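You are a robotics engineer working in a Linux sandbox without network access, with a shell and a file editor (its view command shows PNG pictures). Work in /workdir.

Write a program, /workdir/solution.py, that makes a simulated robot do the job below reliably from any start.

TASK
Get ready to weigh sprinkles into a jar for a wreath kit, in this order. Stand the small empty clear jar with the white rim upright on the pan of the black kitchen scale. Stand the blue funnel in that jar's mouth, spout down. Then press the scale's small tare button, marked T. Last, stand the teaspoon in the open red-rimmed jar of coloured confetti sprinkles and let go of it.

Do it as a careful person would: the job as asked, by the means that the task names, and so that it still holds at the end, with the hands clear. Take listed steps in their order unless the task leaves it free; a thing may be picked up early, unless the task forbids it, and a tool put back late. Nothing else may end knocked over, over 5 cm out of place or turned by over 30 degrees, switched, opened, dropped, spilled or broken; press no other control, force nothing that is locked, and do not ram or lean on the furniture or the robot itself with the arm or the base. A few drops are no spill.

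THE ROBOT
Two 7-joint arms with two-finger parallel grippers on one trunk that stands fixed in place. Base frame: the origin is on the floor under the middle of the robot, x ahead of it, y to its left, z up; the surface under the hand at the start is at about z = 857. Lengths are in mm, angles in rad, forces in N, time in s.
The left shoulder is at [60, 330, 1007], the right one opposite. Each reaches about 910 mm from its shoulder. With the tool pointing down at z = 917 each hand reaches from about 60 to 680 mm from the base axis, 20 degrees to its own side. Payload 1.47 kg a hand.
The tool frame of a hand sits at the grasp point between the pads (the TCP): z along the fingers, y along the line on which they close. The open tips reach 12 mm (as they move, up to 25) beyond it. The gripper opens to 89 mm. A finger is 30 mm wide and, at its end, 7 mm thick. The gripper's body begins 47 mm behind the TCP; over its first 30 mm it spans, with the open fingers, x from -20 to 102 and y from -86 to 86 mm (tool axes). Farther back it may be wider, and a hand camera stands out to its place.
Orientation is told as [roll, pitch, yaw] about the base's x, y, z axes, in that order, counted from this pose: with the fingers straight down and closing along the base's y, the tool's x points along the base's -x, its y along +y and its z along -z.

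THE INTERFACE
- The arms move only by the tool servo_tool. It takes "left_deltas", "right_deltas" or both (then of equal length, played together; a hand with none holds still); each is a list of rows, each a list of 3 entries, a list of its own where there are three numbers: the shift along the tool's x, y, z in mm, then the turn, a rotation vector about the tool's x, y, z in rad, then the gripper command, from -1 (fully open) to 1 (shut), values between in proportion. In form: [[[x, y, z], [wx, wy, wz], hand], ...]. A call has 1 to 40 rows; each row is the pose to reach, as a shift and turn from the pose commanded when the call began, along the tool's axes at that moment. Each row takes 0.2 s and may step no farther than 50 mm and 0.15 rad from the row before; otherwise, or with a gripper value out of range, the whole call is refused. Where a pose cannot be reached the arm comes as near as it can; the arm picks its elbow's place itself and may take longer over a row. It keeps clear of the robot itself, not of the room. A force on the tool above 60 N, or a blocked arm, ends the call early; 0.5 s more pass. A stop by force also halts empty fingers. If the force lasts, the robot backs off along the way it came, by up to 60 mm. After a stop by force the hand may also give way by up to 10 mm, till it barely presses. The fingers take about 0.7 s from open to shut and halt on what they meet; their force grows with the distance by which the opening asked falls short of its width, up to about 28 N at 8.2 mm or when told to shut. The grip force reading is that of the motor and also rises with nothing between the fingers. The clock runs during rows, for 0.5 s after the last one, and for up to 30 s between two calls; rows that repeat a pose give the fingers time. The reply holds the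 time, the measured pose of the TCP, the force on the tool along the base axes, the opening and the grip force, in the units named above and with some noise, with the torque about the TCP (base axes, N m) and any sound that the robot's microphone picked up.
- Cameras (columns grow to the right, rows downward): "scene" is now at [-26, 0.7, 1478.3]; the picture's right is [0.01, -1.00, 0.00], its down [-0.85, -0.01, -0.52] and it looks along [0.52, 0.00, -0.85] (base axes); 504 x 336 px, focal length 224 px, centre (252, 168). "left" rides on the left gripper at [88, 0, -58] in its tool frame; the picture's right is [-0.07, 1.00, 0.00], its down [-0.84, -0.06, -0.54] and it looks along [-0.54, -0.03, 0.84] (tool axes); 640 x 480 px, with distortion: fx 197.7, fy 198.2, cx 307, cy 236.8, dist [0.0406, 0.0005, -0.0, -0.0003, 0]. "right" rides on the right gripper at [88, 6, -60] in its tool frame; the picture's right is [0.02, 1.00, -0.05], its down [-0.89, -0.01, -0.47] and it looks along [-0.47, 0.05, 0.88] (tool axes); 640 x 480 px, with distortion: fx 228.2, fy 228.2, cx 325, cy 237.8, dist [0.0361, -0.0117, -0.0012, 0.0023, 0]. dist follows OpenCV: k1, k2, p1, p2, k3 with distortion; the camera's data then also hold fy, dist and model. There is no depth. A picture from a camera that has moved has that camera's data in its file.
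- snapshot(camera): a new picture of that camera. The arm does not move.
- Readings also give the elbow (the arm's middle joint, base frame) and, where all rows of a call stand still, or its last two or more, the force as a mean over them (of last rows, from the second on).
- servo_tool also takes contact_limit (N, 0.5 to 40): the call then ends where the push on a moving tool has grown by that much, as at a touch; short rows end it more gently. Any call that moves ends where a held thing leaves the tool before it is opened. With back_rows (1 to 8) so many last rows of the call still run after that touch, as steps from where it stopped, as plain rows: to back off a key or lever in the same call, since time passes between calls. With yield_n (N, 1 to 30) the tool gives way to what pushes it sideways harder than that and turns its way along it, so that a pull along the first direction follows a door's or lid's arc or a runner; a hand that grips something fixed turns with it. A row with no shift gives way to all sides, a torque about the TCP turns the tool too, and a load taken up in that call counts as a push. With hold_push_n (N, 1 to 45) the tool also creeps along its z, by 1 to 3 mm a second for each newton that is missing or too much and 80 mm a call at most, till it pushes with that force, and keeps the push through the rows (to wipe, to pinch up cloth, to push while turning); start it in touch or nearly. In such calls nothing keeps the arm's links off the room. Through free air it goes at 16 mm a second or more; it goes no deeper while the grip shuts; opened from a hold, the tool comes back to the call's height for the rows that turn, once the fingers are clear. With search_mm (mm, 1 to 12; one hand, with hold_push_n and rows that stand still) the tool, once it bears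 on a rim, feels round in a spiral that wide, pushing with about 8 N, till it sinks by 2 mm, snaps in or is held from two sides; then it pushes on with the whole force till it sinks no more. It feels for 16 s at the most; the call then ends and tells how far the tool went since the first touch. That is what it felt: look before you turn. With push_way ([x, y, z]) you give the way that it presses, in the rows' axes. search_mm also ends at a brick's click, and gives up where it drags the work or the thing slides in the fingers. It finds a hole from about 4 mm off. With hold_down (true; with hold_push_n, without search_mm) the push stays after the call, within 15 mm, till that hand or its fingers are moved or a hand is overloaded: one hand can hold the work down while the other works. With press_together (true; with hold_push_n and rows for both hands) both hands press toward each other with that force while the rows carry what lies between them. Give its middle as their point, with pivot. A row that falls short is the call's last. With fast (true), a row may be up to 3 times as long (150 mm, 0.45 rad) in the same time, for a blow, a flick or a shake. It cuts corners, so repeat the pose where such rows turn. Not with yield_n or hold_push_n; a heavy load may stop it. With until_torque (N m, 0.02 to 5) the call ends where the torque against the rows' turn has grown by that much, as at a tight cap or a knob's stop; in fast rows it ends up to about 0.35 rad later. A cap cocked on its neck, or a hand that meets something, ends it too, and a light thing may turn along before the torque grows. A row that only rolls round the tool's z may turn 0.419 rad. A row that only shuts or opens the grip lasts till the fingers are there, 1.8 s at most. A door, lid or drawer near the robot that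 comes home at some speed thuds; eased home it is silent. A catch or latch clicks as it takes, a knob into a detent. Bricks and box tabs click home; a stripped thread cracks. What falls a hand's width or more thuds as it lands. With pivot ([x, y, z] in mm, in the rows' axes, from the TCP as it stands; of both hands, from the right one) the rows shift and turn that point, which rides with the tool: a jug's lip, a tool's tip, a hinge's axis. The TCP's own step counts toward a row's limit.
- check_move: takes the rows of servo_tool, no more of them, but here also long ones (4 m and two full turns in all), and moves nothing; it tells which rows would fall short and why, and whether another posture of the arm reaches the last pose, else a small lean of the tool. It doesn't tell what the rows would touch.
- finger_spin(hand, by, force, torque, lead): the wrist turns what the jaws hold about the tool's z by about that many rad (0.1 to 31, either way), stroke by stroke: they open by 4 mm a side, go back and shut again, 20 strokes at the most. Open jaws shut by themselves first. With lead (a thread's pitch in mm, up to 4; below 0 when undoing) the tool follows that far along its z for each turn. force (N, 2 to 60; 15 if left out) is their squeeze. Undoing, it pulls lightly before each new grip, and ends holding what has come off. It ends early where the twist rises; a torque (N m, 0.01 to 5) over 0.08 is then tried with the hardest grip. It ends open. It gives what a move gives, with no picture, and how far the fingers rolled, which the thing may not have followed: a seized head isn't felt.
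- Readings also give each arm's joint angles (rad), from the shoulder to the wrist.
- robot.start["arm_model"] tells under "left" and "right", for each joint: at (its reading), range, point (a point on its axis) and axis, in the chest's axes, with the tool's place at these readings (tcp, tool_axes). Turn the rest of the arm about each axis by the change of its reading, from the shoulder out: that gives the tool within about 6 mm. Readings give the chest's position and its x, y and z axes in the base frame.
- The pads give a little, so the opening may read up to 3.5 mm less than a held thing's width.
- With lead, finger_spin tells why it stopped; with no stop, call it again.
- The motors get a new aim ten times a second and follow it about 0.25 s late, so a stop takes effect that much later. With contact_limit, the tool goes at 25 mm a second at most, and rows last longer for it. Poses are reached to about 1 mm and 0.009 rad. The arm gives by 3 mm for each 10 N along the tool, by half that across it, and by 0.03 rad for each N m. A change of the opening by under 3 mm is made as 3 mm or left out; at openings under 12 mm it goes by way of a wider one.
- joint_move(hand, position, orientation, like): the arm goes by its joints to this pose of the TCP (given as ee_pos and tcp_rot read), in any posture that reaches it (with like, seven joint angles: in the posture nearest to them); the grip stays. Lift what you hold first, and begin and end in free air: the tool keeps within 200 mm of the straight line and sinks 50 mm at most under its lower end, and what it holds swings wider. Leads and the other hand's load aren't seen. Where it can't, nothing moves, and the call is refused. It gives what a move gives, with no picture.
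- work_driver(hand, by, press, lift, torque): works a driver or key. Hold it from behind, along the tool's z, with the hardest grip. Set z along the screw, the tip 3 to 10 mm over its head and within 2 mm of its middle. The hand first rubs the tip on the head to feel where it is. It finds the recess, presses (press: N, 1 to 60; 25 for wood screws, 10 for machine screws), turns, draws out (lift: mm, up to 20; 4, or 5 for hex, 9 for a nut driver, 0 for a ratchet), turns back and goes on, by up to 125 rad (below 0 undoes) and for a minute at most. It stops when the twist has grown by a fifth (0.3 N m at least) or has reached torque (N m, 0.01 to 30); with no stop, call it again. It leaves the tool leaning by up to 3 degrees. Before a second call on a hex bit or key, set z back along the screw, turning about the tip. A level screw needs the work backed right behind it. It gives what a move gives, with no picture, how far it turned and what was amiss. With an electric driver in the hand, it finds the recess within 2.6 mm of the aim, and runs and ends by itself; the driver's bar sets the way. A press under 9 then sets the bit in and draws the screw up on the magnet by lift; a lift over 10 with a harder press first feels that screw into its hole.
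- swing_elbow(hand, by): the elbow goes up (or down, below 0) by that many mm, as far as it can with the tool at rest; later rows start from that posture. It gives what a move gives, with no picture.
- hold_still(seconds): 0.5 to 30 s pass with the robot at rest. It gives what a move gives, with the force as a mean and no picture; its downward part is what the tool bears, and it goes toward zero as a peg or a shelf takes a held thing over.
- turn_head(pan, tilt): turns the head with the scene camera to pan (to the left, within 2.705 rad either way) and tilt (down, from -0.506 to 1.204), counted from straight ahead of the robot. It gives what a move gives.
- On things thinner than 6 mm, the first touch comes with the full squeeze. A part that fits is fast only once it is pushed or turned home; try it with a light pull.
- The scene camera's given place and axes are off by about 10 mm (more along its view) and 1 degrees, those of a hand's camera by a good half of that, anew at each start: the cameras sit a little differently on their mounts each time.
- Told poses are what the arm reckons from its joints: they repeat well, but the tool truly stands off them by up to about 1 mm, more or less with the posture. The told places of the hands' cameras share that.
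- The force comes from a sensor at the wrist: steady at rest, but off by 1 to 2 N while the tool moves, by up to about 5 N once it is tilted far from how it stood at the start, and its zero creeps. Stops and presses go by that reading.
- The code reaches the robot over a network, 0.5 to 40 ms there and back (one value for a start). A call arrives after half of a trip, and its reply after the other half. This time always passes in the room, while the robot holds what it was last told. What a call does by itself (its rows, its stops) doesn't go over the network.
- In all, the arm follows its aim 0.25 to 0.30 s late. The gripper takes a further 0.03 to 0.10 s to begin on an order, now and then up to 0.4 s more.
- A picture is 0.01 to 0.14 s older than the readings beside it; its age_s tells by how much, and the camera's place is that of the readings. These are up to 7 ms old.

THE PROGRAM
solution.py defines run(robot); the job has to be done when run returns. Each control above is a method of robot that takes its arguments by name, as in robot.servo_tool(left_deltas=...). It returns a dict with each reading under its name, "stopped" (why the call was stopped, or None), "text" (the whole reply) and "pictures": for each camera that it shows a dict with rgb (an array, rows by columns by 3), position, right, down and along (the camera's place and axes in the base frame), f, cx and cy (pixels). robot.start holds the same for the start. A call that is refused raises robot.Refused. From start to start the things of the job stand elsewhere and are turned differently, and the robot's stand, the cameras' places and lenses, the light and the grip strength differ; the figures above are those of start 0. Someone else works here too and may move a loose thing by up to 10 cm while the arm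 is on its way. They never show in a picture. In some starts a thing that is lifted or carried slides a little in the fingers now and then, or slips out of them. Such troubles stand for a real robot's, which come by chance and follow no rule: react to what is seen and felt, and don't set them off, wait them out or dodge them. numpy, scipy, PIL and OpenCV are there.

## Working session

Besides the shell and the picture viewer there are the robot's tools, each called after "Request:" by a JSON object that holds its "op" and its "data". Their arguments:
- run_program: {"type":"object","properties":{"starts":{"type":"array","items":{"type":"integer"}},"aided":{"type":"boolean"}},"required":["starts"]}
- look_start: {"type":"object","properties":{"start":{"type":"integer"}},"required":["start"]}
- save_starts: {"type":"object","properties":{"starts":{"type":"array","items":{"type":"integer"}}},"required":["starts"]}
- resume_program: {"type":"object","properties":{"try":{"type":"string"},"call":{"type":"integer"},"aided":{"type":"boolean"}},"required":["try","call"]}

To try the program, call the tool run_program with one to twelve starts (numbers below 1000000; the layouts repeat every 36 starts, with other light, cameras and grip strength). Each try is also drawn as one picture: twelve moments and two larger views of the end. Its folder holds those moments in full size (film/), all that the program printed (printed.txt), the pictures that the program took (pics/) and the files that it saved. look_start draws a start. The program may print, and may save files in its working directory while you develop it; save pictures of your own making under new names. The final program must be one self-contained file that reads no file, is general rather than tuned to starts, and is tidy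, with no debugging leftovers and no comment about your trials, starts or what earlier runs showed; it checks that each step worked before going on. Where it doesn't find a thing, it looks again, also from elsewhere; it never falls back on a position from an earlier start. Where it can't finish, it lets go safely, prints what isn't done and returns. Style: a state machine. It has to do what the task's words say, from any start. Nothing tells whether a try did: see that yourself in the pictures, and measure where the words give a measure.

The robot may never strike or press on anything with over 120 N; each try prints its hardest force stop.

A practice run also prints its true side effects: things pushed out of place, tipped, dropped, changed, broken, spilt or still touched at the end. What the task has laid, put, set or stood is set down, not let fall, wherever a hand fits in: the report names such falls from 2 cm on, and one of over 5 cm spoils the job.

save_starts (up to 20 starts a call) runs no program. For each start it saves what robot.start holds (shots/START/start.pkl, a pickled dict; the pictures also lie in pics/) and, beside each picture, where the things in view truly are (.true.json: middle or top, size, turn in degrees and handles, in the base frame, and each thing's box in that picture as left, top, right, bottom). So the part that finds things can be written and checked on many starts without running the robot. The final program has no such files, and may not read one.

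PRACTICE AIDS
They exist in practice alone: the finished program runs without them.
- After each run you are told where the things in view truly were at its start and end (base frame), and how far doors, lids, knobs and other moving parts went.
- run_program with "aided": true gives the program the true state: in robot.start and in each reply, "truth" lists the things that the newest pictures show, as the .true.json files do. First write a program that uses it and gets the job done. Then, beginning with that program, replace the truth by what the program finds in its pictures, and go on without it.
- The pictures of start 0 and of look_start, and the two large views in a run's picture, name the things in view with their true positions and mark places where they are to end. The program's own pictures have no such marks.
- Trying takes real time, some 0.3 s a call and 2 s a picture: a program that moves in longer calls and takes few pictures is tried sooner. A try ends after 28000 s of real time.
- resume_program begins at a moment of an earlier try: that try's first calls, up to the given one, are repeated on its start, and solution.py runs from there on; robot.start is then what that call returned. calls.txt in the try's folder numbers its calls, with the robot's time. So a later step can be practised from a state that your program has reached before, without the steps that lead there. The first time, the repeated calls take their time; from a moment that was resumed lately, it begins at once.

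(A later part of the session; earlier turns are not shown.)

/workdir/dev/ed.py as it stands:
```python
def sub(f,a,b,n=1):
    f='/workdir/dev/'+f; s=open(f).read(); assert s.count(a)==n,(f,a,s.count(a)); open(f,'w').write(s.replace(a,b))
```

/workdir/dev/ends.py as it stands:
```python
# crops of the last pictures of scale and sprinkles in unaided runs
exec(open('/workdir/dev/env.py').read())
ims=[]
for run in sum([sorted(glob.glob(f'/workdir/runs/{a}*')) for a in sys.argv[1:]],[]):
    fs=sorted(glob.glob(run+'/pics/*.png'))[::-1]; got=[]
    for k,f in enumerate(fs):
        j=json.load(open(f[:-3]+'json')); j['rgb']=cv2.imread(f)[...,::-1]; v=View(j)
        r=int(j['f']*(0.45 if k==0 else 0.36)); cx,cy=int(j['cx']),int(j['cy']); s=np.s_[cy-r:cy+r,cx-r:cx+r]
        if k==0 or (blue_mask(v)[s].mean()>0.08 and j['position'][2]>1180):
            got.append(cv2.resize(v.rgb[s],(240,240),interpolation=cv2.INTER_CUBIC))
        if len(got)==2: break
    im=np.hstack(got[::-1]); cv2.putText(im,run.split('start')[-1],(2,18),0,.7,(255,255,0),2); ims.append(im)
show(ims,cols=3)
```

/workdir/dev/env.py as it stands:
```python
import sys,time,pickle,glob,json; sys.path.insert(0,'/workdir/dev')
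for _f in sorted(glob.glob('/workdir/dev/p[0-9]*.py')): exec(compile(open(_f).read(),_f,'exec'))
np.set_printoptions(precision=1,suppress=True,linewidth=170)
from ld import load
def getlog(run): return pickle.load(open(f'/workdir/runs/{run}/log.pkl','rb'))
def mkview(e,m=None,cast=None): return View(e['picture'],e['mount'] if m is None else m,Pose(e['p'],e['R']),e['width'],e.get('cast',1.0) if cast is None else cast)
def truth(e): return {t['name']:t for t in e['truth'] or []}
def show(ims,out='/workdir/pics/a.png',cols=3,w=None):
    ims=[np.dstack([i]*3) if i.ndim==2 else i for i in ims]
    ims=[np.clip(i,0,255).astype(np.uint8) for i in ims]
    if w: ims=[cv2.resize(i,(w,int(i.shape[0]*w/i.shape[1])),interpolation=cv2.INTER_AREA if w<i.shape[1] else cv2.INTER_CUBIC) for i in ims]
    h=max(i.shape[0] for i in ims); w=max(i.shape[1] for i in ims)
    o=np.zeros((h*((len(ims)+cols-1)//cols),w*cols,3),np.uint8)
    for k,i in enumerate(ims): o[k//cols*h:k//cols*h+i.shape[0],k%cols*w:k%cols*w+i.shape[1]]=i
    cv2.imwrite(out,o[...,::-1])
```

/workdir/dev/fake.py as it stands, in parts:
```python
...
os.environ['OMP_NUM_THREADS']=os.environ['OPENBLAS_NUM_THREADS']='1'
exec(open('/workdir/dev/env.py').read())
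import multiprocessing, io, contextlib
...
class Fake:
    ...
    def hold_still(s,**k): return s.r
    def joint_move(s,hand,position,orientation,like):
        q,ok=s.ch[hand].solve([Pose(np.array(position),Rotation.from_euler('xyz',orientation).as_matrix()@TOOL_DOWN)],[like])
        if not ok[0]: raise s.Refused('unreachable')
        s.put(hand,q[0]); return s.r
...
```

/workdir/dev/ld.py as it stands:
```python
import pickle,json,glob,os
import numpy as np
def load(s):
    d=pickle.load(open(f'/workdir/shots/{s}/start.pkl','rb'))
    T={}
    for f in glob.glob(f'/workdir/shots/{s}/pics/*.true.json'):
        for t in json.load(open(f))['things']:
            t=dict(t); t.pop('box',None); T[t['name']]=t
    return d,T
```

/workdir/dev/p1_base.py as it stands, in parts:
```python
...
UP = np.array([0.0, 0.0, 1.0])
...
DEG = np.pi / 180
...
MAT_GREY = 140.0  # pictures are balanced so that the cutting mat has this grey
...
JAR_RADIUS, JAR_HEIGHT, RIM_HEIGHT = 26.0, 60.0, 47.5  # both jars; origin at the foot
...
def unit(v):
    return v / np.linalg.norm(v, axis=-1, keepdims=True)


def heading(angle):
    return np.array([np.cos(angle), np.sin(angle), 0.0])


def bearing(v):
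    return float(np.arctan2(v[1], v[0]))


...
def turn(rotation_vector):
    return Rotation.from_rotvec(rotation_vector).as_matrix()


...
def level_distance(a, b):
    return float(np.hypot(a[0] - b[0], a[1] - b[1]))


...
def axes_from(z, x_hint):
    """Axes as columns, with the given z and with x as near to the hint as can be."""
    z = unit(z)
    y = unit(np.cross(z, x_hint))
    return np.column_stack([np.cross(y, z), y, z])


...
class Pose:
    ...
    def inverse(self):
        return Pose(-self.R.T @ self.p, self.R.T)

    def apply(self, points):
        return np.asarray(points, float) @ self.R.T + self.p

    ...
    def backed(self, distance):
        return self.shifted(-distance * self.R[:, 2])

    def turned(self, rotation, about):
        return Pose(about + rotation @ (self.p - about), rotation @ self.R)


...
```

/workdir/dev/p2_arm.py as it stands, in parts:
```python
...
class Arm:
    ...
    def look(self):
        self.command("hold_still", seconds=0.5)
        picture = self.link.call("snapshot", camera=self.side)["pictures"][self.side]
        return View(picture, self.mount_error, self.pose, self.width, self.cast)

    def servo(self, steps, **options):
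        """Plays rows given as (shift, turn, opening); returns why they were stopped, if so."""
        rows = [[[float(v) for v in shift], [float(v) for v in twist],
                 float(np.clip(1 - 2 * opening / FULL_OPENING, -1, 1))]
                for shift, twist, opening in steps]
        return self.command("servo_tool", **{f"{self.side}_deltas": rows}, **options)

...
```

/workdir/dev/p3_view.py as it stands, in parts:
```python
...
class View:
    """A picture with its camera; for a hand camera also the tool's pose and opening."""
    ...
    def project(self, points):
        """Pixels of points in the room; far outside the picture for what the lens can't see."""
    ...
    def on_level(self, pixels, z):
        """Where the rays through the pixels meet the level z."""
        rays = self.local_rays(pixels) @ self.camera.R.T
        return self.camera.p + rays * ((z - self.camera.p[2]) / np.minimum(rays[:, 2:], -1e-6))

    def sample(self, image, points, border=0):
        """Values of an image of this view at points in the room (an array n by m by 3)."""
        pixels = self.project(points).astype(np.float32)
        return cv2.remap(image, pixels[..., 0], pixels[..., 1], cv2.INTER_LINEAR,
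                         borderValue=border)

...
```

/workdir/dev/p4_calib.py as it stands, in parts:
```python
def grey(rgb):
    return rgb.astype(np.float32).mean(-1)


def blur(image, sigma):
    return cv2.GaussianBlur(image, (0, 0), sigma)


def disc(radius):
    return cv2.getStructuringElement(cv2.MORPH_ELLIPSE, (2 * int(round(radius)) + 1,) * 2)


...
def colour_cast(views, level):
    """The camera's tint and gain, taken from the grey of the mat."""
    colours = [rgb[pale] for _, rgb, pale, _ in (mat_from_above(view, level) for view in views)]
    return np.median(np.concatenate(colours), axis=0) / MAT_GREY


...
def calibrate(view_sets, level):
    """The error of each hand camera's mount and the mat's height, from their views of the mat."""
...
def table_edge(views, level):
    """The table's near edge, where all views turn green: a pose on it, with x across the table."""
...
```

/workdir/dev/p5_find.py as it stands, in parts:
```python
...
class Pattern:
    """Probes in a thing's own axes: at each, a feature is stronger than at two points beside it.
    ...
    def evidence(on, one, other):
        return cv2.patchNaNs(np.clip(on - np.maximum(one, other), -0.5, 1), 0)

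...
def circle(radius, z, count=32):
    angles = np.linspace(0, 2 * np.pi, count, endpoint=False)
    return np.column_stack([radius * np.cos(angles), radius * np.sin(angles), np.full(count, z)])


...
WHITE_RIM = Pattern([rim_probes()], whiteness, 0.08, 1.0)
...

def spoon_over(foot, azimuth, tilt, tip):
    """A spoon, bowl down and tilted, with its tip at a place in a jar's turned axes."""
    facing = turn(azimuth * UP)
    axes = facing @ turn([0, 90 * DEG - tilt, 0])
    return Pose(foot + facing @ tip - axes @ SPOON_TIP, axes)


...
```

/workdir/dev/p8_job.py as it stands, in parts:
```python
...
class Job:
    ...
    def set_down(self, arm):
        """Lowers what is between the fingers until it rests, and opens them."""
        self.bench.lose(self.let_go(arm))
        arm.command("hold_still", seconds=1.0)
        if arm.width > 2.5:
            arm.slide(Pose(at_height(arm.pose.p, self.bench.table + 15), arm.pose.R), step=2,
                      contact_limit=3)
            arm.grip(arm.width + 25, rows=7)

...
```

Request:
{"op": "run_program", "data": {"starts": [26,27,28,29,30,31,32,33,34,35]}}

```text
start 26: the program ran to its end; ended at 316 s after 195 calls; force stops 0; side effects: none; picture: runs/032_start26/film.png
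truly, at the start (base frame, mm): empty kit jar middle [649.0, 439.0, 896.0], turned -73.0 degrees; kitchen scale pan top [625.0, -27.0, 884.0], turned 30.0 degrees; funnel middle [419.0, -294.0, 927.0], turned -117.0 degrees; kitchen scale tare button middle [724.0, -90.0, 885.0], slid to -0.0 (shut 0.0, open 2.0); teaspoon middle [484.0, 149.0, 871.0], turned 88.0 degrees; confetti sprinkles jar middle [315.0, 107.0, 894.0], turned -99.0 degrees; kitchen scale middle [634.0, -42.0, 875.0], turned 30.0 degrees
truly, at the end (base frame, mm): empty kit jar middle [617.0, -24.0, 914.0], turned -115.0 degrees; kitchen scale pan top [625.0, -27.0, 884.0], turned 30.0 degrees; funnel middle [625.0, -24.0, 951.0], turned 3.0 degrees; teaspoon middle [327.0, 84.0, 932.0], turned 116.0 degrees; confetti sprinkles jar middle [315.0, 107.0, 894.0], turned -99.0 degrees; left mouse button middle [621.0, 667.0, 890.0], slid to -0.0 (shut 0.0, open 1.0); right mouse button middle [615.0, 695.0, 890.0], slid to -0.0 (shut 0.0, open 1.0); computer mouse middle [646.0, 687.0, 885.0], turned -77.0 degrees
truly, parts that move: kitchen scale tare button slides from 0 (shut) to 2 (open) mm: -0 at the start, -0 to -0 on the way, -0 at the end; left mouse button slides from 0 (shut) to 1 (open) mm: -0 at the start, -0 to -0 on the way, -0 at the end; scroll wheel turns from 0 (shut) to 360 (open) degrees: 0 at the start, 0 to 0 on the way, 0 at the end; right mouse button slides from 0 (shut) to 1 (open) mm: -0 at the start, -0 to -0 on the way, -0 at the end; wire clip jaw turns from 0 (shut) to 30 (open) degrees: -0 at the start, -0 to -0 on the way, -0 at the end; wire clip jaw turns from 0 (shut) to 30 (open) degrees: -0 at the start, -0 to -0 on the way, -0 at the end; wire clip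 jaw turns from 0 (shut) to 30 (open) degrees: -0 at the start, -0 to -0 on the way, -0 at the end; wire clip jaw turns from 0 (shut) to 30 (open) degrees: -0 at the start, -0 to -0 on the way, -0 at the end

start 27: the program ran to its end; ended at 286 s after 165 calls; force stops 0; side effects: none; picture: runs/032_start27/film.png
truly, at the start (base frame, mm): empty kit jar middle [519.0, 252.0, 896.0], turned 15.0 degrees; kitchen scale pan top [591.0, -81.0, 884.0], turned -162.0 degrees; funnel middle [326.0, -336.0, 926.0], turned 60.0 degrees; kitchen scale tare button middle [506.0, 1.0, 885.0], slid to -0.0 (shut 0.0, open 2.0); teaspoon middle [349.0, 233.0, 871.0], turned 91.0 degrees; confetti sprinkles jar middle [415.0, 305.0, 894.0], turned 114.0 degrees; scroll wheel middle [602.0, 657.0, 887.0], turned to 0.0 degrees (shut 0.0, open 360.0); right mouse button middle [605.0, 672.0, 890.0], slid to -0.0 (shut 0.0, open 1.0); kitchen scale middle [586.0, -64.0, 875.0], turned -162.0 degrees; left mouse button middle [610.0, 644.0, 890.0], slid to -0.0 (shut 0.0, open 1.0); blue tub lid middle [544.0, 910.0, 922.0], turned -78.0 degrees; computer mouse middle [635.0, 663.0, 884.0], turned -80.0 degrees; snowflake sprinkles tub middle [544.0, 910.0, 894.0], turned -78.0 degrees
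truly, at the end (base frame, mm): empty kit jar middle [603.0, -88.0, 914.0], turned -13.0 degrees; kitchen scale pan top [591.0, -81.0, 884.0], turned -162.0 degrees; funnel middle [593.0, -88.0, 950.0], turned -178.0 degrees; kitchen scale tare button middle [506.0, 1.0, 885.0], slid to -0.0 (shut 0.0, open 2.0); teaspoon middle [418.0, 278.0, 935.0], turned 96.0 degrees; confetti sprinkles jar middle [415.0, 305.0, 894.0], turned 114.0 degrees; left mouse button middle [610.0, 644.0, 890.0], slid to -0.0 (shut 0.0, open 1.0); right mouse button middle [605.0, 672.0, 890.0], slid to -0.0 (shut 0.0, open 1.0); wire clip jaw middle [661.0, 573.0, 876.0], turned to -0.0 degrees (shut 0.0, open 30.0); wire clip middle [669.0, 576.0, 878.0], turned -98.0 degrees; computer mouse middle [635.0, 663.0, 884.0], turned -80.0 degrees; wire clip middle [659.0, 595.0, 871.0], turned 77.0 degrees; wire clip jaw middle [668.0, 597.0, 871.0], turned to -0.0 degrees (shut 0.0, open 30.0)
truly, parts that move: kitchen scale tare button slides from 0 (shut) to 2 (open) mm: -0 at the start, -0 to 2 on the way, -0 at the end; scroll wheel turns from 0 (shut) to 360 (open) degrees: 0 at the start, 0 to 0 on the way, 0 at the end; right mouse button slides from 0 (shut) to 1 (open) mm: -0 at the start, -0 to -0 on the way, -0 at the end; left mouse button slides from 0 (shut) to 1 (open) mm: -0 at the start, -0 to -0 on the way, -0 at the end; wire clip jaw turns from 0 (shut) to 30 (open) degrees: -0 at the start, -0 to -0 on the way, -0 at the end; wire clip jaw turns from 0 (shut) to 30 (open) degrees: -0 at the start, -0 to -0 on the way, -0 at the end; wire clip jaw turns from 0 (shut) to 30 (open) degrees: -0 at the start, -0 to -0 on the way, -0 at the end

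start 28: the simulator could not run this start; take another

start 29: the program ran to its end; ended at 286 s after 166 calls; force stops 0; side effects: none; picture: runs/032_start29/film.png
truly, at the start (base frame, mm): empty kit jar middle [637.0, 112.0, 886.0], turned -85.0 degrees; kitchen scale pan top [618.0, -101.0, 874.0], turned 147.0 degrees; funnel middle [389.0, -216.0, 917.0], turned -51.0 degrees; kitchen scale tare button middle [628.0, 17.0, 875.0], slid to -0.0 (shut 0.0, open 2.0); teaspoon middle [302.0, 140.0, 861.0], turned -18.0 degrees; confetti sprinkles jar middle [463.0, 162.0, 884.0], turned -122.0 degrees; kitchen scale middle [627.0, -85.0, 865.0], turned 147.0 degrees
truly, at the end (base frame, mm): empty kit jar middle [622.0, -115.0, 904.0], turned -102.0 degrees; kitchen scale pan top [618.0, -101.0, 874.0], turned 147.0 degrees; funnel middle [626.0, -124.0, 941.0], turned -68.0 degrees; kitchen scale tare button middle [628.0, 17.0, 875.0], slid to -0.0 (shut 0.0, open 2.0); teaspoon middle [449.0, 184.0, 923.0], turned -61.0 degrees; confetti sprinkles jar middle [463.0, 161.0, 884.0], turned -122.0 degrees; left mouse button middle [640.0, 618.0, 880.0], slid to -0.0 (shut 0.0, open 1.0); right mouse button middle [635.0, 646.0, 880.0], slid to -0.0 (shut 0.0, open 1.0); computer mouse middle [666.0, 637.0, 875.0], turned -81.0 degrees; wire clip jaw middle [690.0, 547.0, 866.0], turned to -0.0 degrees (shut 0.0, open 30.0)
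truly, parts that move: kitchen scale tare button slides from 0 (shut) to 2 (open) mm: -0 at the start, -0 to 1.8 on the way, -0 at the end; left mouse button slides from 0 (shut) to 1 (open) mm: -0 at the start, -0 to -0 on the way, -0 at the end; right mouse button slides from 0 (shut) to 1 (open) mm: -0 at the start, -0 to -0 on the way, -0 at the end; wire clip jaw turns from 0 (shut) to 30 (open) degrees: -0 at the start, -0 to -0 on the way, -0 at the end; scroll wheel turns from 0 (shut) to 360 (open) degrees: 0 at the start, 0 to 0 on the way, 0 at the end

start 30: the program ran to its end; ended at 292 s after 166 calls; force stops 0; side effects: none; picture: runs/032_start30/film.png
truly, at the start (base frame, mm): empty kit jar middle [654.0, 133.0, 884.0], turned -158.0 degrees; kitchen scale pan top [586.0, -180.0, 872.0], turned -19.0 degrees; funnel middle [345.0, -353.0, 914.0], turned -92.0 degrees; kitchen scale tare button middle [604.0, -296.0, 873.0], slid to -0.0 (shut 0.0, open 2.0); teaspoon middle [340.0, -79.0, 859.0], turned 17.0 degrees; confetti sprinkles jar middle [330.0, 375.0, 882.0], turned -63.0 degrees; blue tub lid middle [680.0, 758.0, 910.0], turned -87.0 degrees; snowflake sprinkles tub middle [680.0, 758.0, 881.0], turned -87.0 degrees; right mouse button middle [703.0, 514.0, 878.0], slid to -0.0 (shut 0.0, open 1.0); scroll wheel middle [698.0, 499.0, 875.0], turned to 0.0 degrees (shut 0.0, open 360.0); left mouse button middle [704.0, 485.0, 878.0], slid to -0.0 (shut 0.0, open 1.0); red jar lid middle [651.0, 886.0, 858.0], turned -95.0 degrees; computer mouse middle [732.0, 500.0, 872.0], turned -89.0 degrees; wooden dowel middle [777.0, 544.0, 870.0], turned 150.0 degrees; kitchen scale middle [580.0, -197.0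, 863.0], turned -19.0 degrees
truly, at the end (base frame, mm): empty kit jar middle [583.0, -169.0, 902.0], turned 176.0 degrees; kitchen scale pan top [586.0, -180.0, 872.0], turned -19.0 degrees; funnel middle [593.0, -174.0, 938.0], turned -33.0 degrees; kitchen scale tare button middle [604.0, -296.0, 873.0], slid to -0.0 (shut 0.0, open 2.0); teaspoon middle [302.0, 376.0, 921.0], turned -2.0 degrees; confetti sprinkles jar middle [329.0, 376.0, 882.0], turned -63.0 degrees; red hat mesh square middle [604.0, -459.0, 879.0], its own corners [[475.0, -408.0, 915.0], [472.0, -489.0, 930.0], [734.0, -504.0, 932.0], [737.0, -417.0, 916.0]], 54% lying open; mesh square middle [630.0, -636.0, 879.0], its own corners [[497.0, -595.0, 915.0], [500.0, -676.0, 930.0], [762.0, -673.0, 932.0], [759.0, -586.0, 916.0]], 54% lying open
truly, parts that move: kitchen scale tare button slides from 0 (shut) to 2 (open) mm: -0 at the start, -0 to 1.6 on the way, -0 at the end; right mouse button slides from 0 (shut) to 1 (open) mm: -0 at the start, -0 to -0 on the way, -0 at the end; scroll wheel turns from 0 (shut) to 360 (open) degrees: 0 at the start, 0 to 0 on the way, 0 at the end; left mouse button slides from 0 (shut) to 1 (open) mm: -0 at the start, -0 to -0 on the way, -0 at the end; wire clip jaw turns from 0 (shut) to 30 (open) degrees: -0 at the start, -0 to -0 on the way, -0 at the end; wire clip jaw turns from 0 (shut) to 30 (open) degrees: -0 at the start, -0 to -0 on the way, -0 at the end; wire clip jaw turns from 0 (shut) to 30 (open) degrees: -0 at the start, -0 to -0 on the way, -0 at the end

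start 31: the program ran to its end; ended at 286 s after 172 calls; force stops 0; side effects: none; picture: runs/032_start31/film.png
truly, at the start (base frame, mm): empty kit jar middle [502.0, 94.0, 890.0], turned -43.0 degrees; kitchen scale pan top [555.0, -170.0, 878.0], turned -164.0 degrees; funnel middle [336.0, -225.0, 921.0], turned -72.0 degrees; kitchen scale tare button middle [473.0, -86.0, 879.0], slid to -0.0 (shut 0.0, open 2.0); teaspoon middle [365.0, -7.0, 865.0], turned -43.0 degrees; confetti sprinkles jar middle [225.0, 67.0, 888.0], turned 23.0 degrees; kitchen scale middle [550.0, -153.0, 869.0], turned -164.0 degrees; red hat mesh square middle [610.0, -415.0, 885.0], its own corners [[476.0, -382.0, 921.0], [483.0, -462.0, 936.0], [745.0, -444.0, 939.0], [737.0, -357.0, 922.0]], 54% lying open
truly, at the end (base frame, mm): empty kit jar middle [568.0, -179.0, 908.0], turned -59.0 degrees; kitchen scale pan top [556.0, -171.0, 878.0], turned -164.0 degrees; funnel middle [572.0, -185.0, 945.0], turned -56.0 degrees; kitchen scale tare button middle [474.0, -86.0, 879.0], slid to -0.0 (shut 0.0, open 2.0); teaspoon middle [206.0, 84.0, 926.0], turned -40.0 degrees; confetti sprinkles jar middle [225.0, 66.0, 888.0], turned 23.0 degrees; left mouse button middle [589.0, 533.0, 884.0], slid to -0.0 (shut 0.0, open 1.0); right mouse button middle [584.0, 562.0, 884.0], slid to -0.0 (shut 0.0, open 1.0); red hat mesh square middle [610.0, -415.0, 885.0], its own corners [[476.0, -382.0, 921.0], [483.0, -462.0, 936.0], [745.0, -444.0, 939.0], [737.0, -357.0, 922.0]], 54% lying open; computer mouse middle [615.0, 552.0, 879.0], turned -82.0 degrees; blue tub lid middle [530.0, 802.0, 916.0], turned -80.0 degrees; mesh square middle [658.0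, -588.0, 885.0], its own corners [[522.0, -564.0, 921.0], [535.0, -644.0, 936.0], [794.0, -608.0, 939.0], [780.0, -522.0, 922.0]], 54% lying open; wooden dowel middle [654.0, 601.0, 876.0], turned 157.0 degrees; snowflake sprinkles tub middle [530.0, 802.0, 888.0], turned -80.0 degrees
truly, parts that move: kitchen scale tare button slides from 0 (shut) to 2 (open) mm: -0 at the start, -0 to 2 on the way, -0 at the end; scroll wheel turns from 0 (shut) to 360 (open) degrees: 0 at the start, 0 to 0 on the way, 0 at the end; left mouse button slides from 0 (shut) to 1 (open) mm: -0 at the start, -0 to -0 on the way, -0 at the end; right mouse button slides from 0 (shut) to 1 (open) mm: -0 at the start, -0 to -0 on the way, -0 at the end; wire clip jaw turns from 0 (shut) to 30 (open) degrees: -0 at the start, -0 to -0 on the way, -0 at the end

start 32: the program ran to its end; ended at 301 s after 179 calls; force stops 0; side effects: none; picture: runs/032_start32/film.png
truly, at the start (base frame, mm): empty kit jar middle [601.0, -60.0, 896.0], turned -151.0 degrees; kitchen scale pan top [515.0, -217.0, 884.0], turned 79.0 degrees; funnel middle [290.0, -462.0, 927.0], turned -78.0 degrees; kitchen scale tare button middle [627.0, -183.0, 885.0], slid to -0.0 (shut 0.0, open 2.0); teaspoon middle [361.0, 74.0, 871.0], turned -117.0 degrees; confetti sprinkles jar middle [248.0, -56.0, 894.0], turned -124.0 degrees; kitchen scale middle [532.0, -221.0, 875.0], turned 79.0 degrees
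truly, at the end (base frame, mm): empty kit jar middle [502.0, -223.0, 914.0], turned -166.0 degrees; kitchen scale pan top [515.0, -217.0, 884.0], turned 79.0 degrees; funnel middle [505.0, -233.0, 951.0], turned -71.0 degrees; teaspoon middle [252.0, -32.0, 931.0], turned -100.0 degrees; confetti sprinkles jar middle [248.0, -57.0, 894.0], turned -124.0 degrees; red hat mesh square middle [569.0, -480.0, 891.0], its own corners [[439.0, -432.0, 927.0], [437.0, -512.0, 942.0], [699.0, -524.0, 945.0], [701.0, -437.0, 928.0]], 54% lying open; mesh square middle [596.0, -658.0, 891.0], its own corners [[463.0, -618.0, 927.0], [467.0, -699.0, 942.0], [729.0, -693.0, 945.0], [725.0, -606.0, 928.0]], 54% lying open; left mouse button middle [656.0, 465.0, 890.0], slid to -0.0 (shut 0.0, open 1.0); blue tub lid middle [629.0, 737.0, 922.0], turned -86.0 degrees; computer mouse middle [684.0, 480.0, 884.0], turned -88.0 degrees; kitchen scale middle [532.0, -221.0, 875.0], turned 79.0 degrees
truly, parts that move: kitchen scale tare button slides from 0 (shut) to 2 (open) mm: -0 at the start, -0 to 1.7 on the way, -0 at the end; right mouse button slides from 0 (shut) to 1 (open) mm: -0 at the start, -0 to -0 on the way, -0 at the end; left mouse button slides from 0 (shut) to 1 (open) mm: -0 at the start, -0 to -0 on the way, -0 at the end; wire clip jaw turns from 0 (shut) to 30 (open) degrees: -0 at the start, -0 to -0 on the way, -0 at the end; scroll wheel turns from 0 (shut) to 360 (open) degrees: 0 at the start, 0 to 0 on the way, 0 at the end; wire clip jaw turns from 0 (shut) to 30 (open) degrees: -0 at the start, -0 to -0 on the way, -0 at the end; wire clip jaw turns from 0 (shut) to 30 (open) degrees: -0 at the start, -0 to -0 on the way, -0 at the end

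start 33: the program ran to its end; ended at 289 s after 171 calls; force stops 0; side effects: none; picture: runs/032_start33/film.png
truly, at the start (base frame, mm): empty kit jar middle [675.0, 34.0, 888.0], turned 176.0 degrees; kitchen scale pan top [641.0, -118.0, 876.0], turned -97.0 degrees; funnel middle [360.0, -248.0, 919.0], turned 117.0 degrees; kitchen scale tare button middle [531.0, -160.0, 877.0], slid to -0.0 (shut 0.0, open 2.0); teaspoon middle [305.0, 148.0, 863.0], turned 164.0 degrees; confetti sprinkles jar middle [464.0, 324.0, 886.0], turned -124.0 degrees; kitchen scale middle [623.0, -116.0, 867.0], turned -97.0 degrees
truly, at the end (base frame, mm): empty kit jar middle [655.0, -113.0, 906.0], turned 159.0 degrees; kitchen scale pan top [641.0, -118.0, 876.0], turned -97.0 degrees; funnel middle [654.0, -104.0, 943.0], turned 100.0 degrees; kitchen scale tare button middle [531.0, -160.0, 877.0], slid to -0.0 (shut 0.0, open 2.0); teaspoon middle [485.0, 340.0, 925.0], turned -143.0 degrees; confetti sprinkles jar middle [464.0, 325.0, 886.0], turned -124.0 degrees; scroll wheel middle [643.0, 608.0, 880.0], turned to 0.0 degrees (shut 0.0, open 360.0); left mouse button middle [650.0, 595.0, 882.0], slid to -0.0 (shut 0.0, open 1.0); right mouse button middle [646.0, 623.0, 882.0], slid to -0.0 (shut 0.0, open 1.0); computer mouse middle [676.0, 614.0, 877.0], turned -81.0 degrees
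truly, parts that move: kitchen scale tare button slides from 0 (shut) to 2 (open) mm: -0 at the start, -0 to 2 on the way, -0 at the end; scroll wheel turns from 0 (shut) to 360 (open) degrees: 0 at the start, 0 to 0 on the way, 0 at the end; left mouse button slides from 0 (shut) to 1 (open) mm: -0 at the start, -0 to -0 on the way, -0 at the end; right mouse button slides from 0 (shut) to 1 (open) mm: -0 at the start, -0 to -0 on the way, -0 at the end; wire clip jaw turns from 0 (shut) to 30 (open) degrees: -0 at the start, -0 to -0 on the way, -0 at the end; wire clip jaw turns from 0 (shut) to 30 (open) degrees: -0 at the start, -0 to -0 on the way, -0 at the end; wire clip jaw turns from 0 (shut) to 30 (open) degrees: -0 at the start, -0 to -0 on the way, -0 at the end; wire clip jaw turns from 0 (shut) to 30 (open) degrees: -0 at the start, -0 to -0 on the way, -0 at the end

start 34: the program ran to its end; ended at 285 s after 165 calls; force stops 0; side effects: none; picture: runs/032_start34/film.png
truly, at the start (base frame, mm): empty kit jar middle [660.0, -46.0, 897.0], turned 167.0 degrees; kitchen scale pan top [613.0, -196.0, 885.0], turned -46.0 degrees; funnel middle [303.0, -431.0, 928.0], turned -25.0 degrees; kitchen scale tare button middle [577.0, -308.0, 886.0], slid to -0.0 (shut 0.0, open 2.0); teaspoon middle [454.0, -6.0, 872.0], turned 26.0 degrees; confetti sprinkles jar middle [449.0, 106.0, 895.0], turned -99.0 degrees; kitchen scale middle [600.0, -208.0, 876.0], turned -46.0 degrees
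truly, at the end (base frame, mm): empty kit jar middle [618.0, -187.0, 915.0], turned 156.0 degrees; kitchen scale pan top [613.0, -196.0, 885.0], turned -46.0 degrees; funnel middle [613.0, -194.0, 952.0], turned -116.0 degrees; kitchen scale tare button middle [577.0, -308.0, 886.0], slid to -0.0 (shut 0.0, open 2.0); teaspoon middle [429.0, 123.0, 933.0], turned -41.0 degrees; confetti sprinkles jar middle [449.0, 106.0, 895.0], turned -99.0 degrees; red hat mesh square middle [615.0, -478.0, 892.0], its own corners [[487.0, -425.0, 928.0], [482.0, -505.0, 943.0], [743.0, -528.0, 946.0], [749.0, -441.0, 929.0]], 54% lying open; mesh square middle [635.0, -657.0, 892.0], its own corners [[504.0, -612.0, 928.0], [505.0, -693.0, 943.0], [767.0, -697.0, 946.0], [766.0, -610.0, 929.0]], 54% lying open
truly, parts that move: kitchen scale tare button slides from 0 (shut) to 2 (open) mm: -0 at the start, -0 to 0.3 on the way, -0 at the end; left mouse button slides from 0 (shut) to 1 (open) mm: -0 at the start, -0 to -0 on the way, -0 at the end; scroll wheel turns from 0 (shut) to 360 (open) degrees: 0 at the start, 0 to 0 on the way, 0 at the end; wire clip jaw turns from 0 (shut) to 30 (open) degrees: -0 at the start, -0 to -0 on the way, -0 at the end; wire clip jaw turns from 0 (shut) to 30 (open) degrees: -0 at the start, -0 to -0 on the way, -0 at the end; wire clip jaw turns from 0 (shut) to 30 (open) degrees: -0 at the start, -0 to -0 on the way, -0 at the end

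start 35: the program ran to its end; ended at 292 s after 172 calls; force stops 0; side effects: none; picture: runs/032_start35/film.png
truly, at the start (base frame, mm): empty kit jar middle [535.0, 276.0, 899.0], turned 83.0 degrees; kitchen scale pan top [558.0, -140.0, 887.0], turned -154.0 degrees; funnel middle [361.0, -389.0, 930.0], turned -19.0 degrees; kitchen scale tare button middle [463.0, -71.0, 889.0], slid to -0.0 (shut 0.0, open 2.0); teaspoon middle [272.0, 34.0, 875.0], turned 140.0 degrees; confetti sprinkles jar middle [355.0, 332.0, 897.0], turned 107.0 degrees; kitchen scale middle [550.0, -123.0, 878.0], turned -154.0 degrees; red hat mesh square middle [607.0, -365.0, 895.0], its own corners [[472.0, -334.0, 931.0], [481.0, -414.0, 946.0], [742.0, -393.0, 948.0], [733.0, -306.0, 931.0]], 54% lying open
truly, at the end (base frame, mm): empty kit jar middle [574.0, -146.0, 917.0], turned 47.0 degrees; kitchen scale pan top [558.0, -140.0, 887.0], turned -154.0 degrees; funnel middle [570.0, -156.0, 954.0], turned -107.0 degrees; kitchen scale tare button middle [463.0, -71.0, 889.0], slid to -0.0 (shut 0.0, open 2.0); teaspoon middle [361.0, 303.0, 937.0], turned 101.0 degrees; confetti sprinkles jar middle [355.0, 332.0, 897.0], turned 107.0 degrees; left mouse button middle [573.0, 583.0, 894.0], slid to -0.0 (shut 0.0, open 1.0); scroll wheel middle [566.0, 596.0, 891.0], turned to 0.0 degrees (shut 0.0, open 360.0); right mouse button middle [569.0, 611.0, 894.0], slid to -0.0 (shut 0.0, open 1.0); computer mouse middle [599.0, 601.0, 888.0], turned -81.0 degrees; wire clip jaw middle [623.0, 511.0, 879.0], turned to -0.0 degrees (shut 0.0, open 30.0); wire clip middle [622.0, 533.0, 875.0], turned 76.0 degrees; wire clip middle [631.0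, 513.0, 881.0], turned -99.0 degrees; red hat mesh square middle [607.0, -365.0, 895.0], its own corners [[472.0, -334.0, 931.0], [481.0, -414.0, 946.0], [742.0, -393.0, 948.0], [733.0, -306.0, 931.0]], 54% lying open; wire clip jaw middle [630.0, 535.0, 875.0], turned to -0.0 degrees (shut 0.0, open 30.0); mesh square middle [657.0, -538.0, 895.0], its own corners [[520.0, -516.0, 931.0], [534.0, -595.0, 946.0], [793.0, -556.0, 948.0], [778.0, -470.0, 931.0]], 54% lying open
truly, parts that move: kitchen scale tare button slides from 0 (shut) to 2 (open) mm: -0 at the start, -0 to 1.1 on the way, -0 at the end; left mouse button slides from 0 (shut) to 1 (open) mm: -0 at the start, -0 to -0 on the way, -0 at the end; scroll wheel turns from 0 (shut) to 360 (open) degrees: 0 at the start, 0 to 0 on the way, 0 at the end; right mouse button slides from 0 (shut) to 1 (open) mm: -0 at the start, -0 to -0 on the way, -0 at the end; wire clip jaw turns from 0 (shut) to 30 (open) degrees: -0 at the start, -0 to -0 on the way, -0 at the end; wire clip jaw turns from 0 (shut) to 30 (open) degrees: -0 at the start, -0 to -0 on the way, -0 at the end; wire clip jaw turns from 0 (shut) to 30 (open) degrees: -0 at the start, -0 to -0 on the way, -0 at the end; wire clip jaw turns from 0 (shut) to 30 (open) degrees: -0 at the start, -0 to -0 on the way, -0 at the end
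```

Request:
{"op": "run_program", "data": {"starts": [64]}}

```text
start 64: the program ran to its end; ended at 649 s after 485 calls; force stops 0; side effects: kit jar tipped; picture: runs/033_start64/film.png
truly, at the start (base frame, mm): empty kit jar middle [624.0, 154.0, 892.0], turned -176.0 degrees; kitchen scale pan top [613.0, -173.0, 880.0], turned -178.0 degrees; funnel middle [340.0, -305.0, 922.0], turned 66.0 degrees; kitchen scale tare button middle [554.0, -71.0, 881.0], slid to -0.0 (shut 0.0, open 2.0); teaspoon middle [435.0, -112.0, 867.0], turned 117.0 degrees; confetti sprinkles jar middle [355.0, 397.0, 890.0], turned 179.0 degrees; kitchen scale middle [612.0, -155.0, 871.0], turned -178.0 degrees
truly, at the end (base frame, mm): empty kit jar middle [701.0, 43.0, 888.0], turned 50.0 degrees; kitchen scale pan top [613.0, -173.0, 880.0], turned -178.0 degrees; funnel middle [340.0, -305.0, 922.0], turned 66.0 degrees; teaspoon middle [435.0, -112.0, 867.0], turned 117.0 degrees; confetti sprinkles jar middle [355.0, 397.0, 890.0], turned 179.0 degrees; right mouse button middle [647.0, 571.0, 886.0], slid to -0.0 (shut 0.0, open 1.0); left mouse button middle [652.0, 543.0, 886.0], slid to -0.0 (shut 0.0, open 1.0); computer mouse middle [678.0, 561.0, 880.0], turned -81.0 degrees; red hat mesh square middle [684.0, -406.0, 887.0], its own corners [[549.0, -374.0, 923.0], [557.0, -454.0, 938.0], [819.0, -433.0, 941.0], [810.0, -347.0, 924.0]], 54% lying open
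truly, parts that move: kitchen scale tare button slides from 0 (shut) to 2 (open) mm: -0 at the start, -0 to -0 on the way, -0 at the end; scroll wheel turns from 0 (shut) to 360 (open) degrees: 0 at the start, 0 to 0 on the way, 0 at the end; right mouse button slides from 0 (shut) to 1 (open) mm: -0 at the start, -0 to -0 on the way, -0 at the end; left mouse button slides from 0 (shut) to 1 (open) mm: -0 at the start, -0 to -0 on the way, -0 at the end; wire clip jaw turns from 0 (shut) to 30 (open) degrees: -0 at the start, -0 to -0 on the way, -0 at the end; wire clip jaw turns from 0 (shut) to 30 (open) degrees: -0 at the start, -0 to -0 on the way, -0 at the end; wire clip jaw turns from 0 (shut) to 30 (open) degrees: -0 at the start, -0 to -0 on the way, -0 at the end; wire clip jaw turns from 0 (shut) to 30 (open) degrees: -0 at the start, -0 to -0 on the way, -0 at the end
PLACE_JAR: the jar slipped from the left hand
TAKE_JAR: the jar is nowhere to be seen
TAKE_JAR: the jar is nowhere to be seen
TAKE_JAR: the jar is nowhere to be seen
TAKE_JAR: the jar is nowhere to be seen
TAKE_JAR: the jar is nowhere to be seen
TAKE_JAR: the jar is nowhere to be seen
Not done: stand the empty jar on the scale.
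Not done: stand the funnel in the jar.
Not done: press the tare button.
Not done: stand the teaspoon in the sprinkles.
```

```bash
cd /workdir; ls runs | tail -12 | tr '\n' ' '; ls runs/032_start28 2>/dev/null; cd dev; python ends.py 032_start2[679] 032_start3 033
```

```text
031_start49 031_start78 032_start26 032_start27 032_start29 032_start30 032_start31 032_start32 032_start33 032_start34 032_start35 033_start64 
```

```bash
cd /workdir; cp solution.py dev/solution_v9of10.py; cd dev; python ends.py 032
```

```text
(no output)
```

View /workdir/pics/a.png

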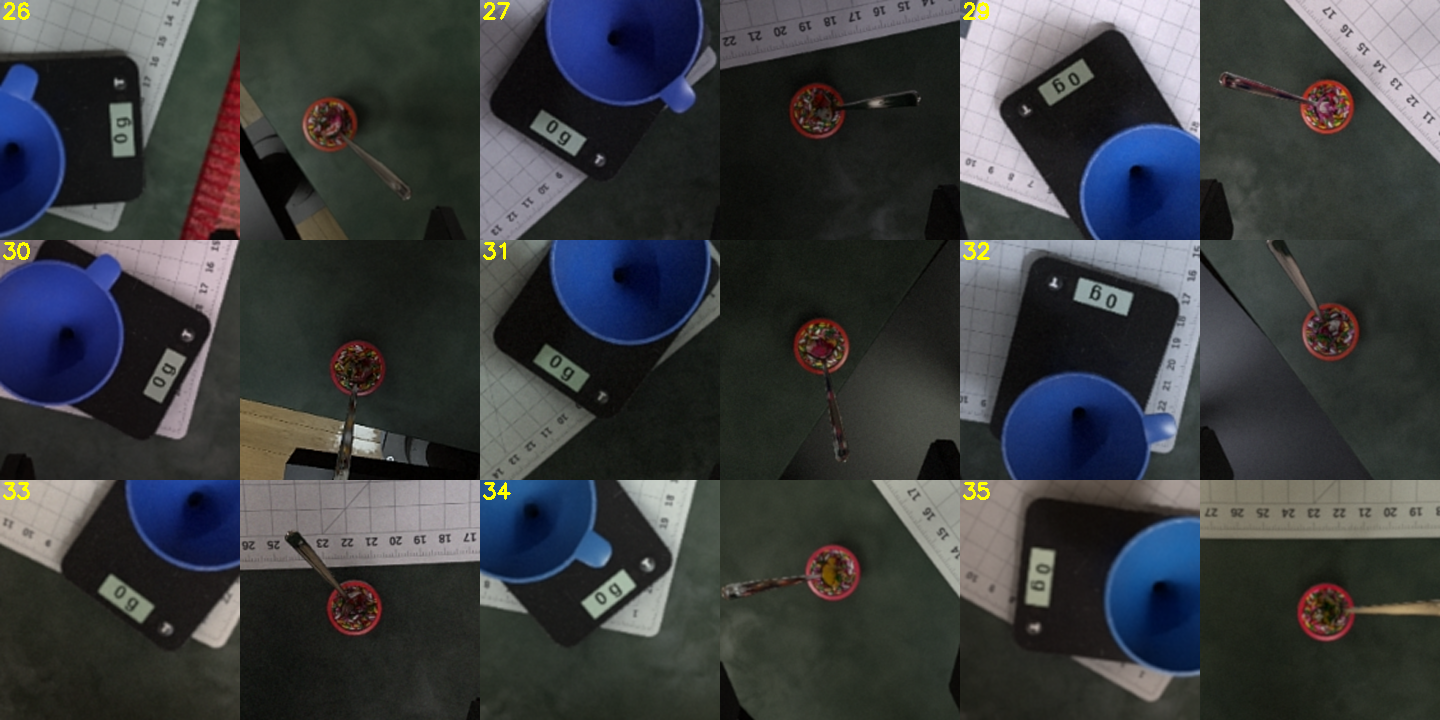

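```bash
cd /workdir; awk 'NR>=50 && NR<=72' runs/033_start64/calls.txt | tr '\n' ';' | sed 's/servo_tool/S/g; s/hold_still/H/g; s/snapshot/P/g; s/joint_move/J/g; s/ s / /g'; python - <<'EOF'
exec(open('/workdir/dev/env.py').read())
fs=sorted(glob.glob('/workdir/runs/033_start64/pics/*.png'))[16:32]; ims=[]
for f in fs:
    j=json.load(open(f[:-3]+'json')); j['rgb']=cv2.imread(f)[...,::-1]; v=View(j); c=np.array([701,43,888.])
    x,y=v.project(c).astype(int); d=np.linalg.norm(v.camera.p-c); r=int(75*j['f']/d)
    if d<460 and r<x<640-r and r<y<480-r and len(ims)<5:
        im=cv2.resize(v.rgb[y-r:y+r,x-r:x+r],(260,260),interpolation=cv2.INTER_CUBIC); cv2.putText(im,f"{f[-13:-4]} {d:.0f}",(5,16),0,0.5,(255,0,0),1); ims.append(im)
show(ims,cols=5)
EOF
```

```text
50 62.5 S;51 63.5 H;52 63.6 P;53 81.2 J;54 82.3 S;55 83.9 S;56 84.9 H;57 85.0 P;58 89.6 S;59 92.0 S;60 93.1 S;61 94.5 S;62 96.8 S;63 98.3 H;64 100.5 S;65 102.2 S;66 104.8 J;67 107.2 S;68 108.6 J;69 109.6 H;70 109.7 P;71 111.6 S;72 112.7 H;
```

View /workdir/pics/a.png

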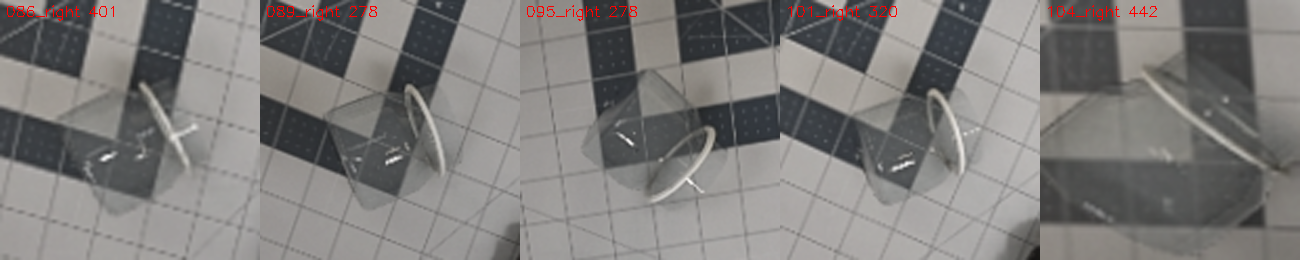

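```bash
cd /workdir/dev; cat > /tmp/e.py <<'EOF'
from ed import sub
sub('p5_find.py','''def spoon_over(foot''','''def upright_rim_scores(view, image, centres, yaw):
    """How well (up to 1) a white rim that stands on its edge fits at each of the centres."""
    ring = circle(22.5, 0, 24) @ axes_from(heading(yaw), UP).T
    points = centres[:, None] + ring
    aside = 4.5 * unit(np.cross(np.cross(heading(yaw), ring), points - view.camera.p))
    samples = (view.sample(image, points + side * aside, np.nan) for side in (0, 1, -1))
    return Pattern.evidence(*samples).mean(1)


def haze_score(view, jar):
    """How clearly (up to 1) what lies behind a clear jar at that pose turns towards mid grey."""
    axis, sight = jar.R[:, 2], unit(jar.p - view.camera.p)
    across = unit(np.cross(axis, sight))
    bulge = np.cross(across, axis) * np.copysign(1, axis @ sight)
    rays = [np.cos(angle) * bulge + np.sin(angle) * across for angle in np.linspace(-0.9, 0.9, 8)]
    edge = [(JAR_RADIUS * ray, -axis) for ray in rays]
    edge += [(z * axis + side * JAR_RADIUS * across, side * across)
             for z in np.linspace(4, 36, 8) for side in (-1, 1)]
    probes = [[jar.p + point + step * outward for step in (-3, 3)] for point, outward in edge]
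    inside, outside = view.sample(blur(grey(view.rgb), 0.6), probes).T - MAT_GREY / 2
    fading = np.clip((outside - inside) * np.sign(outside) / 0.3, -abs(outside), abs(outside))
    return float(fading.sum() / (np.abs(outside).sum() + 50))


def find_tipped_jar(view, level, allowed):
    """Score (up to 1) and pose of a clear jar that lies at an allowed place on that level."""
    image = WHITE_RIM.image(view, view.camera.p[2] - level, 0.5)
    ridges = cv2.morphologyEx(np.nan_to_num(image), cv2.MORPH_TOPHAT, disc(4))
    pixels = np.argwhere(ridges >= min(1.0, ridges.max()))[:, ::-1]
    centres = view.on_level(pixels, level + JAR_RADIUS + 22.5) - 22.5 * UP
    near = np.linalg.norm((centres - view.camera.p)[:, :2], axis=1) < 250
    centres = centres[near & allowed(centres)]
    centres = centres[::len(centres) // 6000 + 1]
    best = (0.0, None)
    for yaw in np.arange(0, 180, 4) * DEG if len(centres) else ():
        scores = upright_rim_scores(view, image, centres, yaw)
        for k, side in itertools.product(np.argsort(-scores)[:6], (-1, 1)):
            axes = axes_from(side * heading(yaw), UP)
            jar = Pose(centres[k], axes).backed(RIM_HEIGHT)
            score = max(0, scores[k]) * np.sqrt(max(0, haze_score(view, jar)))
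            best = max(best, (score, jar), key=lambda seen: seen[0])
    return best


def spoon_over(foot''')
EOF
PYTHONPATH=. python /tmp/e.py; cat > t14.py <<'EOF'
# tipped-jar detector on the pictures of an unaided run
exec(open('/workdir/dev/env.py').read())
def views_of(run):
    out=[]
    for f in sorted(glob.glob(f'/workdir/runs/{run}/pics/*.png'))[3:]:
        j=json.load(open(f[:-3]+'json')); j['rgb']=cv2.imread(f)[...,::-1]; out.append((f.split('_')[-1][:-4],j))
    sets=[[View(j) for h,j in out[:12] if h==s][:4] for s in('left','right')]
    err,level=calibrate(sets,857.); cal={s:(e,colour_cast(v,level)) for s,e,v in zip(('left','right'),err,sets)}
    vs=[View(j,cal[h][0],None,0,cal[h][1]) for h,j in out]
    return vs,level,table_edge(vs[:12],level-2)
vs,level,edge=views_of(sys.argv[1]); c=np.array(eval(sys.argv[2]))
def allowed(p):
    a,b,_=np.moveaxis(edge.inverse().apply(p),-1,0); return (a>0)&(a<680)&(abs(b)<660)
for i,v in list(enumerate(vs))[:int(sys.argv[3])]:
    t=time.time(); s,p=find_tipped_jar(v,level,allowed)
    if p is None: continue
    m=p.apply([0,0,30]); hit=level_distance(m,c)<45
    print(f"{i}:{s:.2f}"+(f" HIT{(m-c)[:2].round()} yaw{bearing(p.R[:,2])/DEG:.0f} haze{haze_score(v,p):.2f}" if hit else ' MISS' if i>12 and level_distance(v.camera.p,c)<200 else ''),end='; ')
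print(round(time.time()-t,1),'s')
EOF
python t14.py 033_start64 "[701,43,888]" 34
```

```text
0:0.18; 1:0.39; 2:0.49; 3:0.29; 4:0.19; 5:0.51; 6:0.43; 7:0.33; 8:0.35; 9:0.39; 10:0.40; 11:0.51; 12:0.52; 13:0.63 HIT[-0. -2.] yaw-44 haze0.87; 14:0.49 HIT[ 1. -5.] yaw-48 haze0.80; 15:0.29 HIT[ 2. 10.] yaw-64 haze0.45; 16:0.36 HIT[ 0. -2.] yaw-40 haze0.78; 17:0.32; 18:0.21; 19:0.38; 20:0.35; 21:0.16; 22:0.55 HIT[ 4. -1.] yaw-48 haze0.86; 23:0.39 MISS; 24:0.21; 25:0.19; 26:0.39 MISS; 27:0.17; 28:0.17; 29:0.66 HIT[ 2. -1.] yaw-44 haze0.88; 30:0.51 HIT[ 2. -3.] yaw-48 haze0.82; 31:0.32 HIT[-4.  8.] yaw-64 haze0.34; 32:0.34 HIT[ 1. -3.] yaw-44 haze0.88; 33:0.37; 3.4 s
```

```bash
cd /workdir/dev; sed -n '1,/^def allowed/p' t14.py | head -n -1 > /tmp/t.py; cat >> /tmp/t.py <<'EOF'
V=[vs[i] for i in(13,14,15,16,22)]
imgs=[WHITE_RIM.image(v,v.camera.p[2]-level,0.5) for v in V]
def mk(x): return Pose(np.array([x[0],x[1],level+26]),axes_from(heading(x[2]*DEG),UP)).backed(30)
def samples(v,im,jar,r=22.5,w=4.5,h=47.5):
    ring=circle(r,0,24)@jar.R.T; pts=(jar.apply([0,0,h])+ring)[None]; a=w*unit(np.cross(np.cross(jar.R[:,2],ring),pts-v.camera.p))
    return [v.sample(im,pts+s*a,np.nan)[0] for s in(0,1,-1)]
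def f(x):
    return -sum(np.nansum(np.arcsinh(o-a)+np.arcsinh(o-b)) for o,a,b in (samples(v,im,mk(x),x[3]) for v,im in zip(V,imgs)))
x0=np.array([701,42,-45,22.5]); x=optimize.minimize(f,x0,method='Nelder-Mead',options={'initial_simplex':x0+np.vstack([np.zeros(4),np.diag([2,2,4,1])])}).x; print(x)
for v,im in zip(V,imgs):
    o,a,b=samples(v,im,mk(x),x[3]); print(' '.join('%2.0f'%e for e in np.roll(o-np.maximum(a,b),12)),'haze %.2f'%haze_score(v,mk(x)),'flipped %.2f'%haze_score(v,mk(x).turned(turn(np.pi*UP),mk(x).apply([0,0,47.5]))))
EOF
python /tmp/t.py 033_start64 "[701,43,888]"
```

```text
[703.7  41.  -43.7  17.5]
-0 -1 -5 -4 -4 -2 -0  0  4  7  8  9  7  4  2  2  4  2  1 -0  0 -1 -2 -2 haze 0.90 flipped 0.03
-1 -3 -5 -1  4  5  5  2  4  5 10  5  3  3  2  3  3  4  4  3  4  3  1 -1 haze 0.86 flipped 0.04
-2 -1 -1 -6 -9 -11 -3 -1  8  9  6  2  2  1 -1  2  1  3  3 -2 -6 -6 -3 -2 haze 0.86 flipped 0.03
-5 -5 -5 -8 -4  5  1  6  9  4  2  2  3  2  1  3  3  4  4  0 -2 -5 -6 -6 haze 0.74 flipped -0.00
 2  0 -1  2  7  8  7  5 -2  5  8  9  9  4  4  3  3  2  1  1  2  3  4  3 haze 0.88 flipped 0.00
```

```bash
cd /workdir/dev; cat >> /tmp/t.py <<'EOF'
ims=[]; jar=mk(x); print(level)
for v in V[:4]:
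    c=jar.apply([0,0,47.5]); X,Y=v.project(c).astype(int); r=int(36*v.matrix[0,0]/np.linalg.norm(v.camera.p-c)); k=300/(2*r)
    im=cv2.resize(v.rgb[Y-r:Y+r,X-r:X+r],(300,300),interpolation=cv2.INTER_CUBIC)
    for p in v.project(jar.apply(circle(22.5,47.5,12))): cv2.circle(im,tuple(((p-[X-r,Y-r]+.5)*k).astype(int)),1,(255,0,0),-1)
    ims.append(im)
show(ims,cols=4)
EOF
python /tmp/t.py 033_start64 "[701,43,888]" | tail -1
```

```text
861.7228199319202
```

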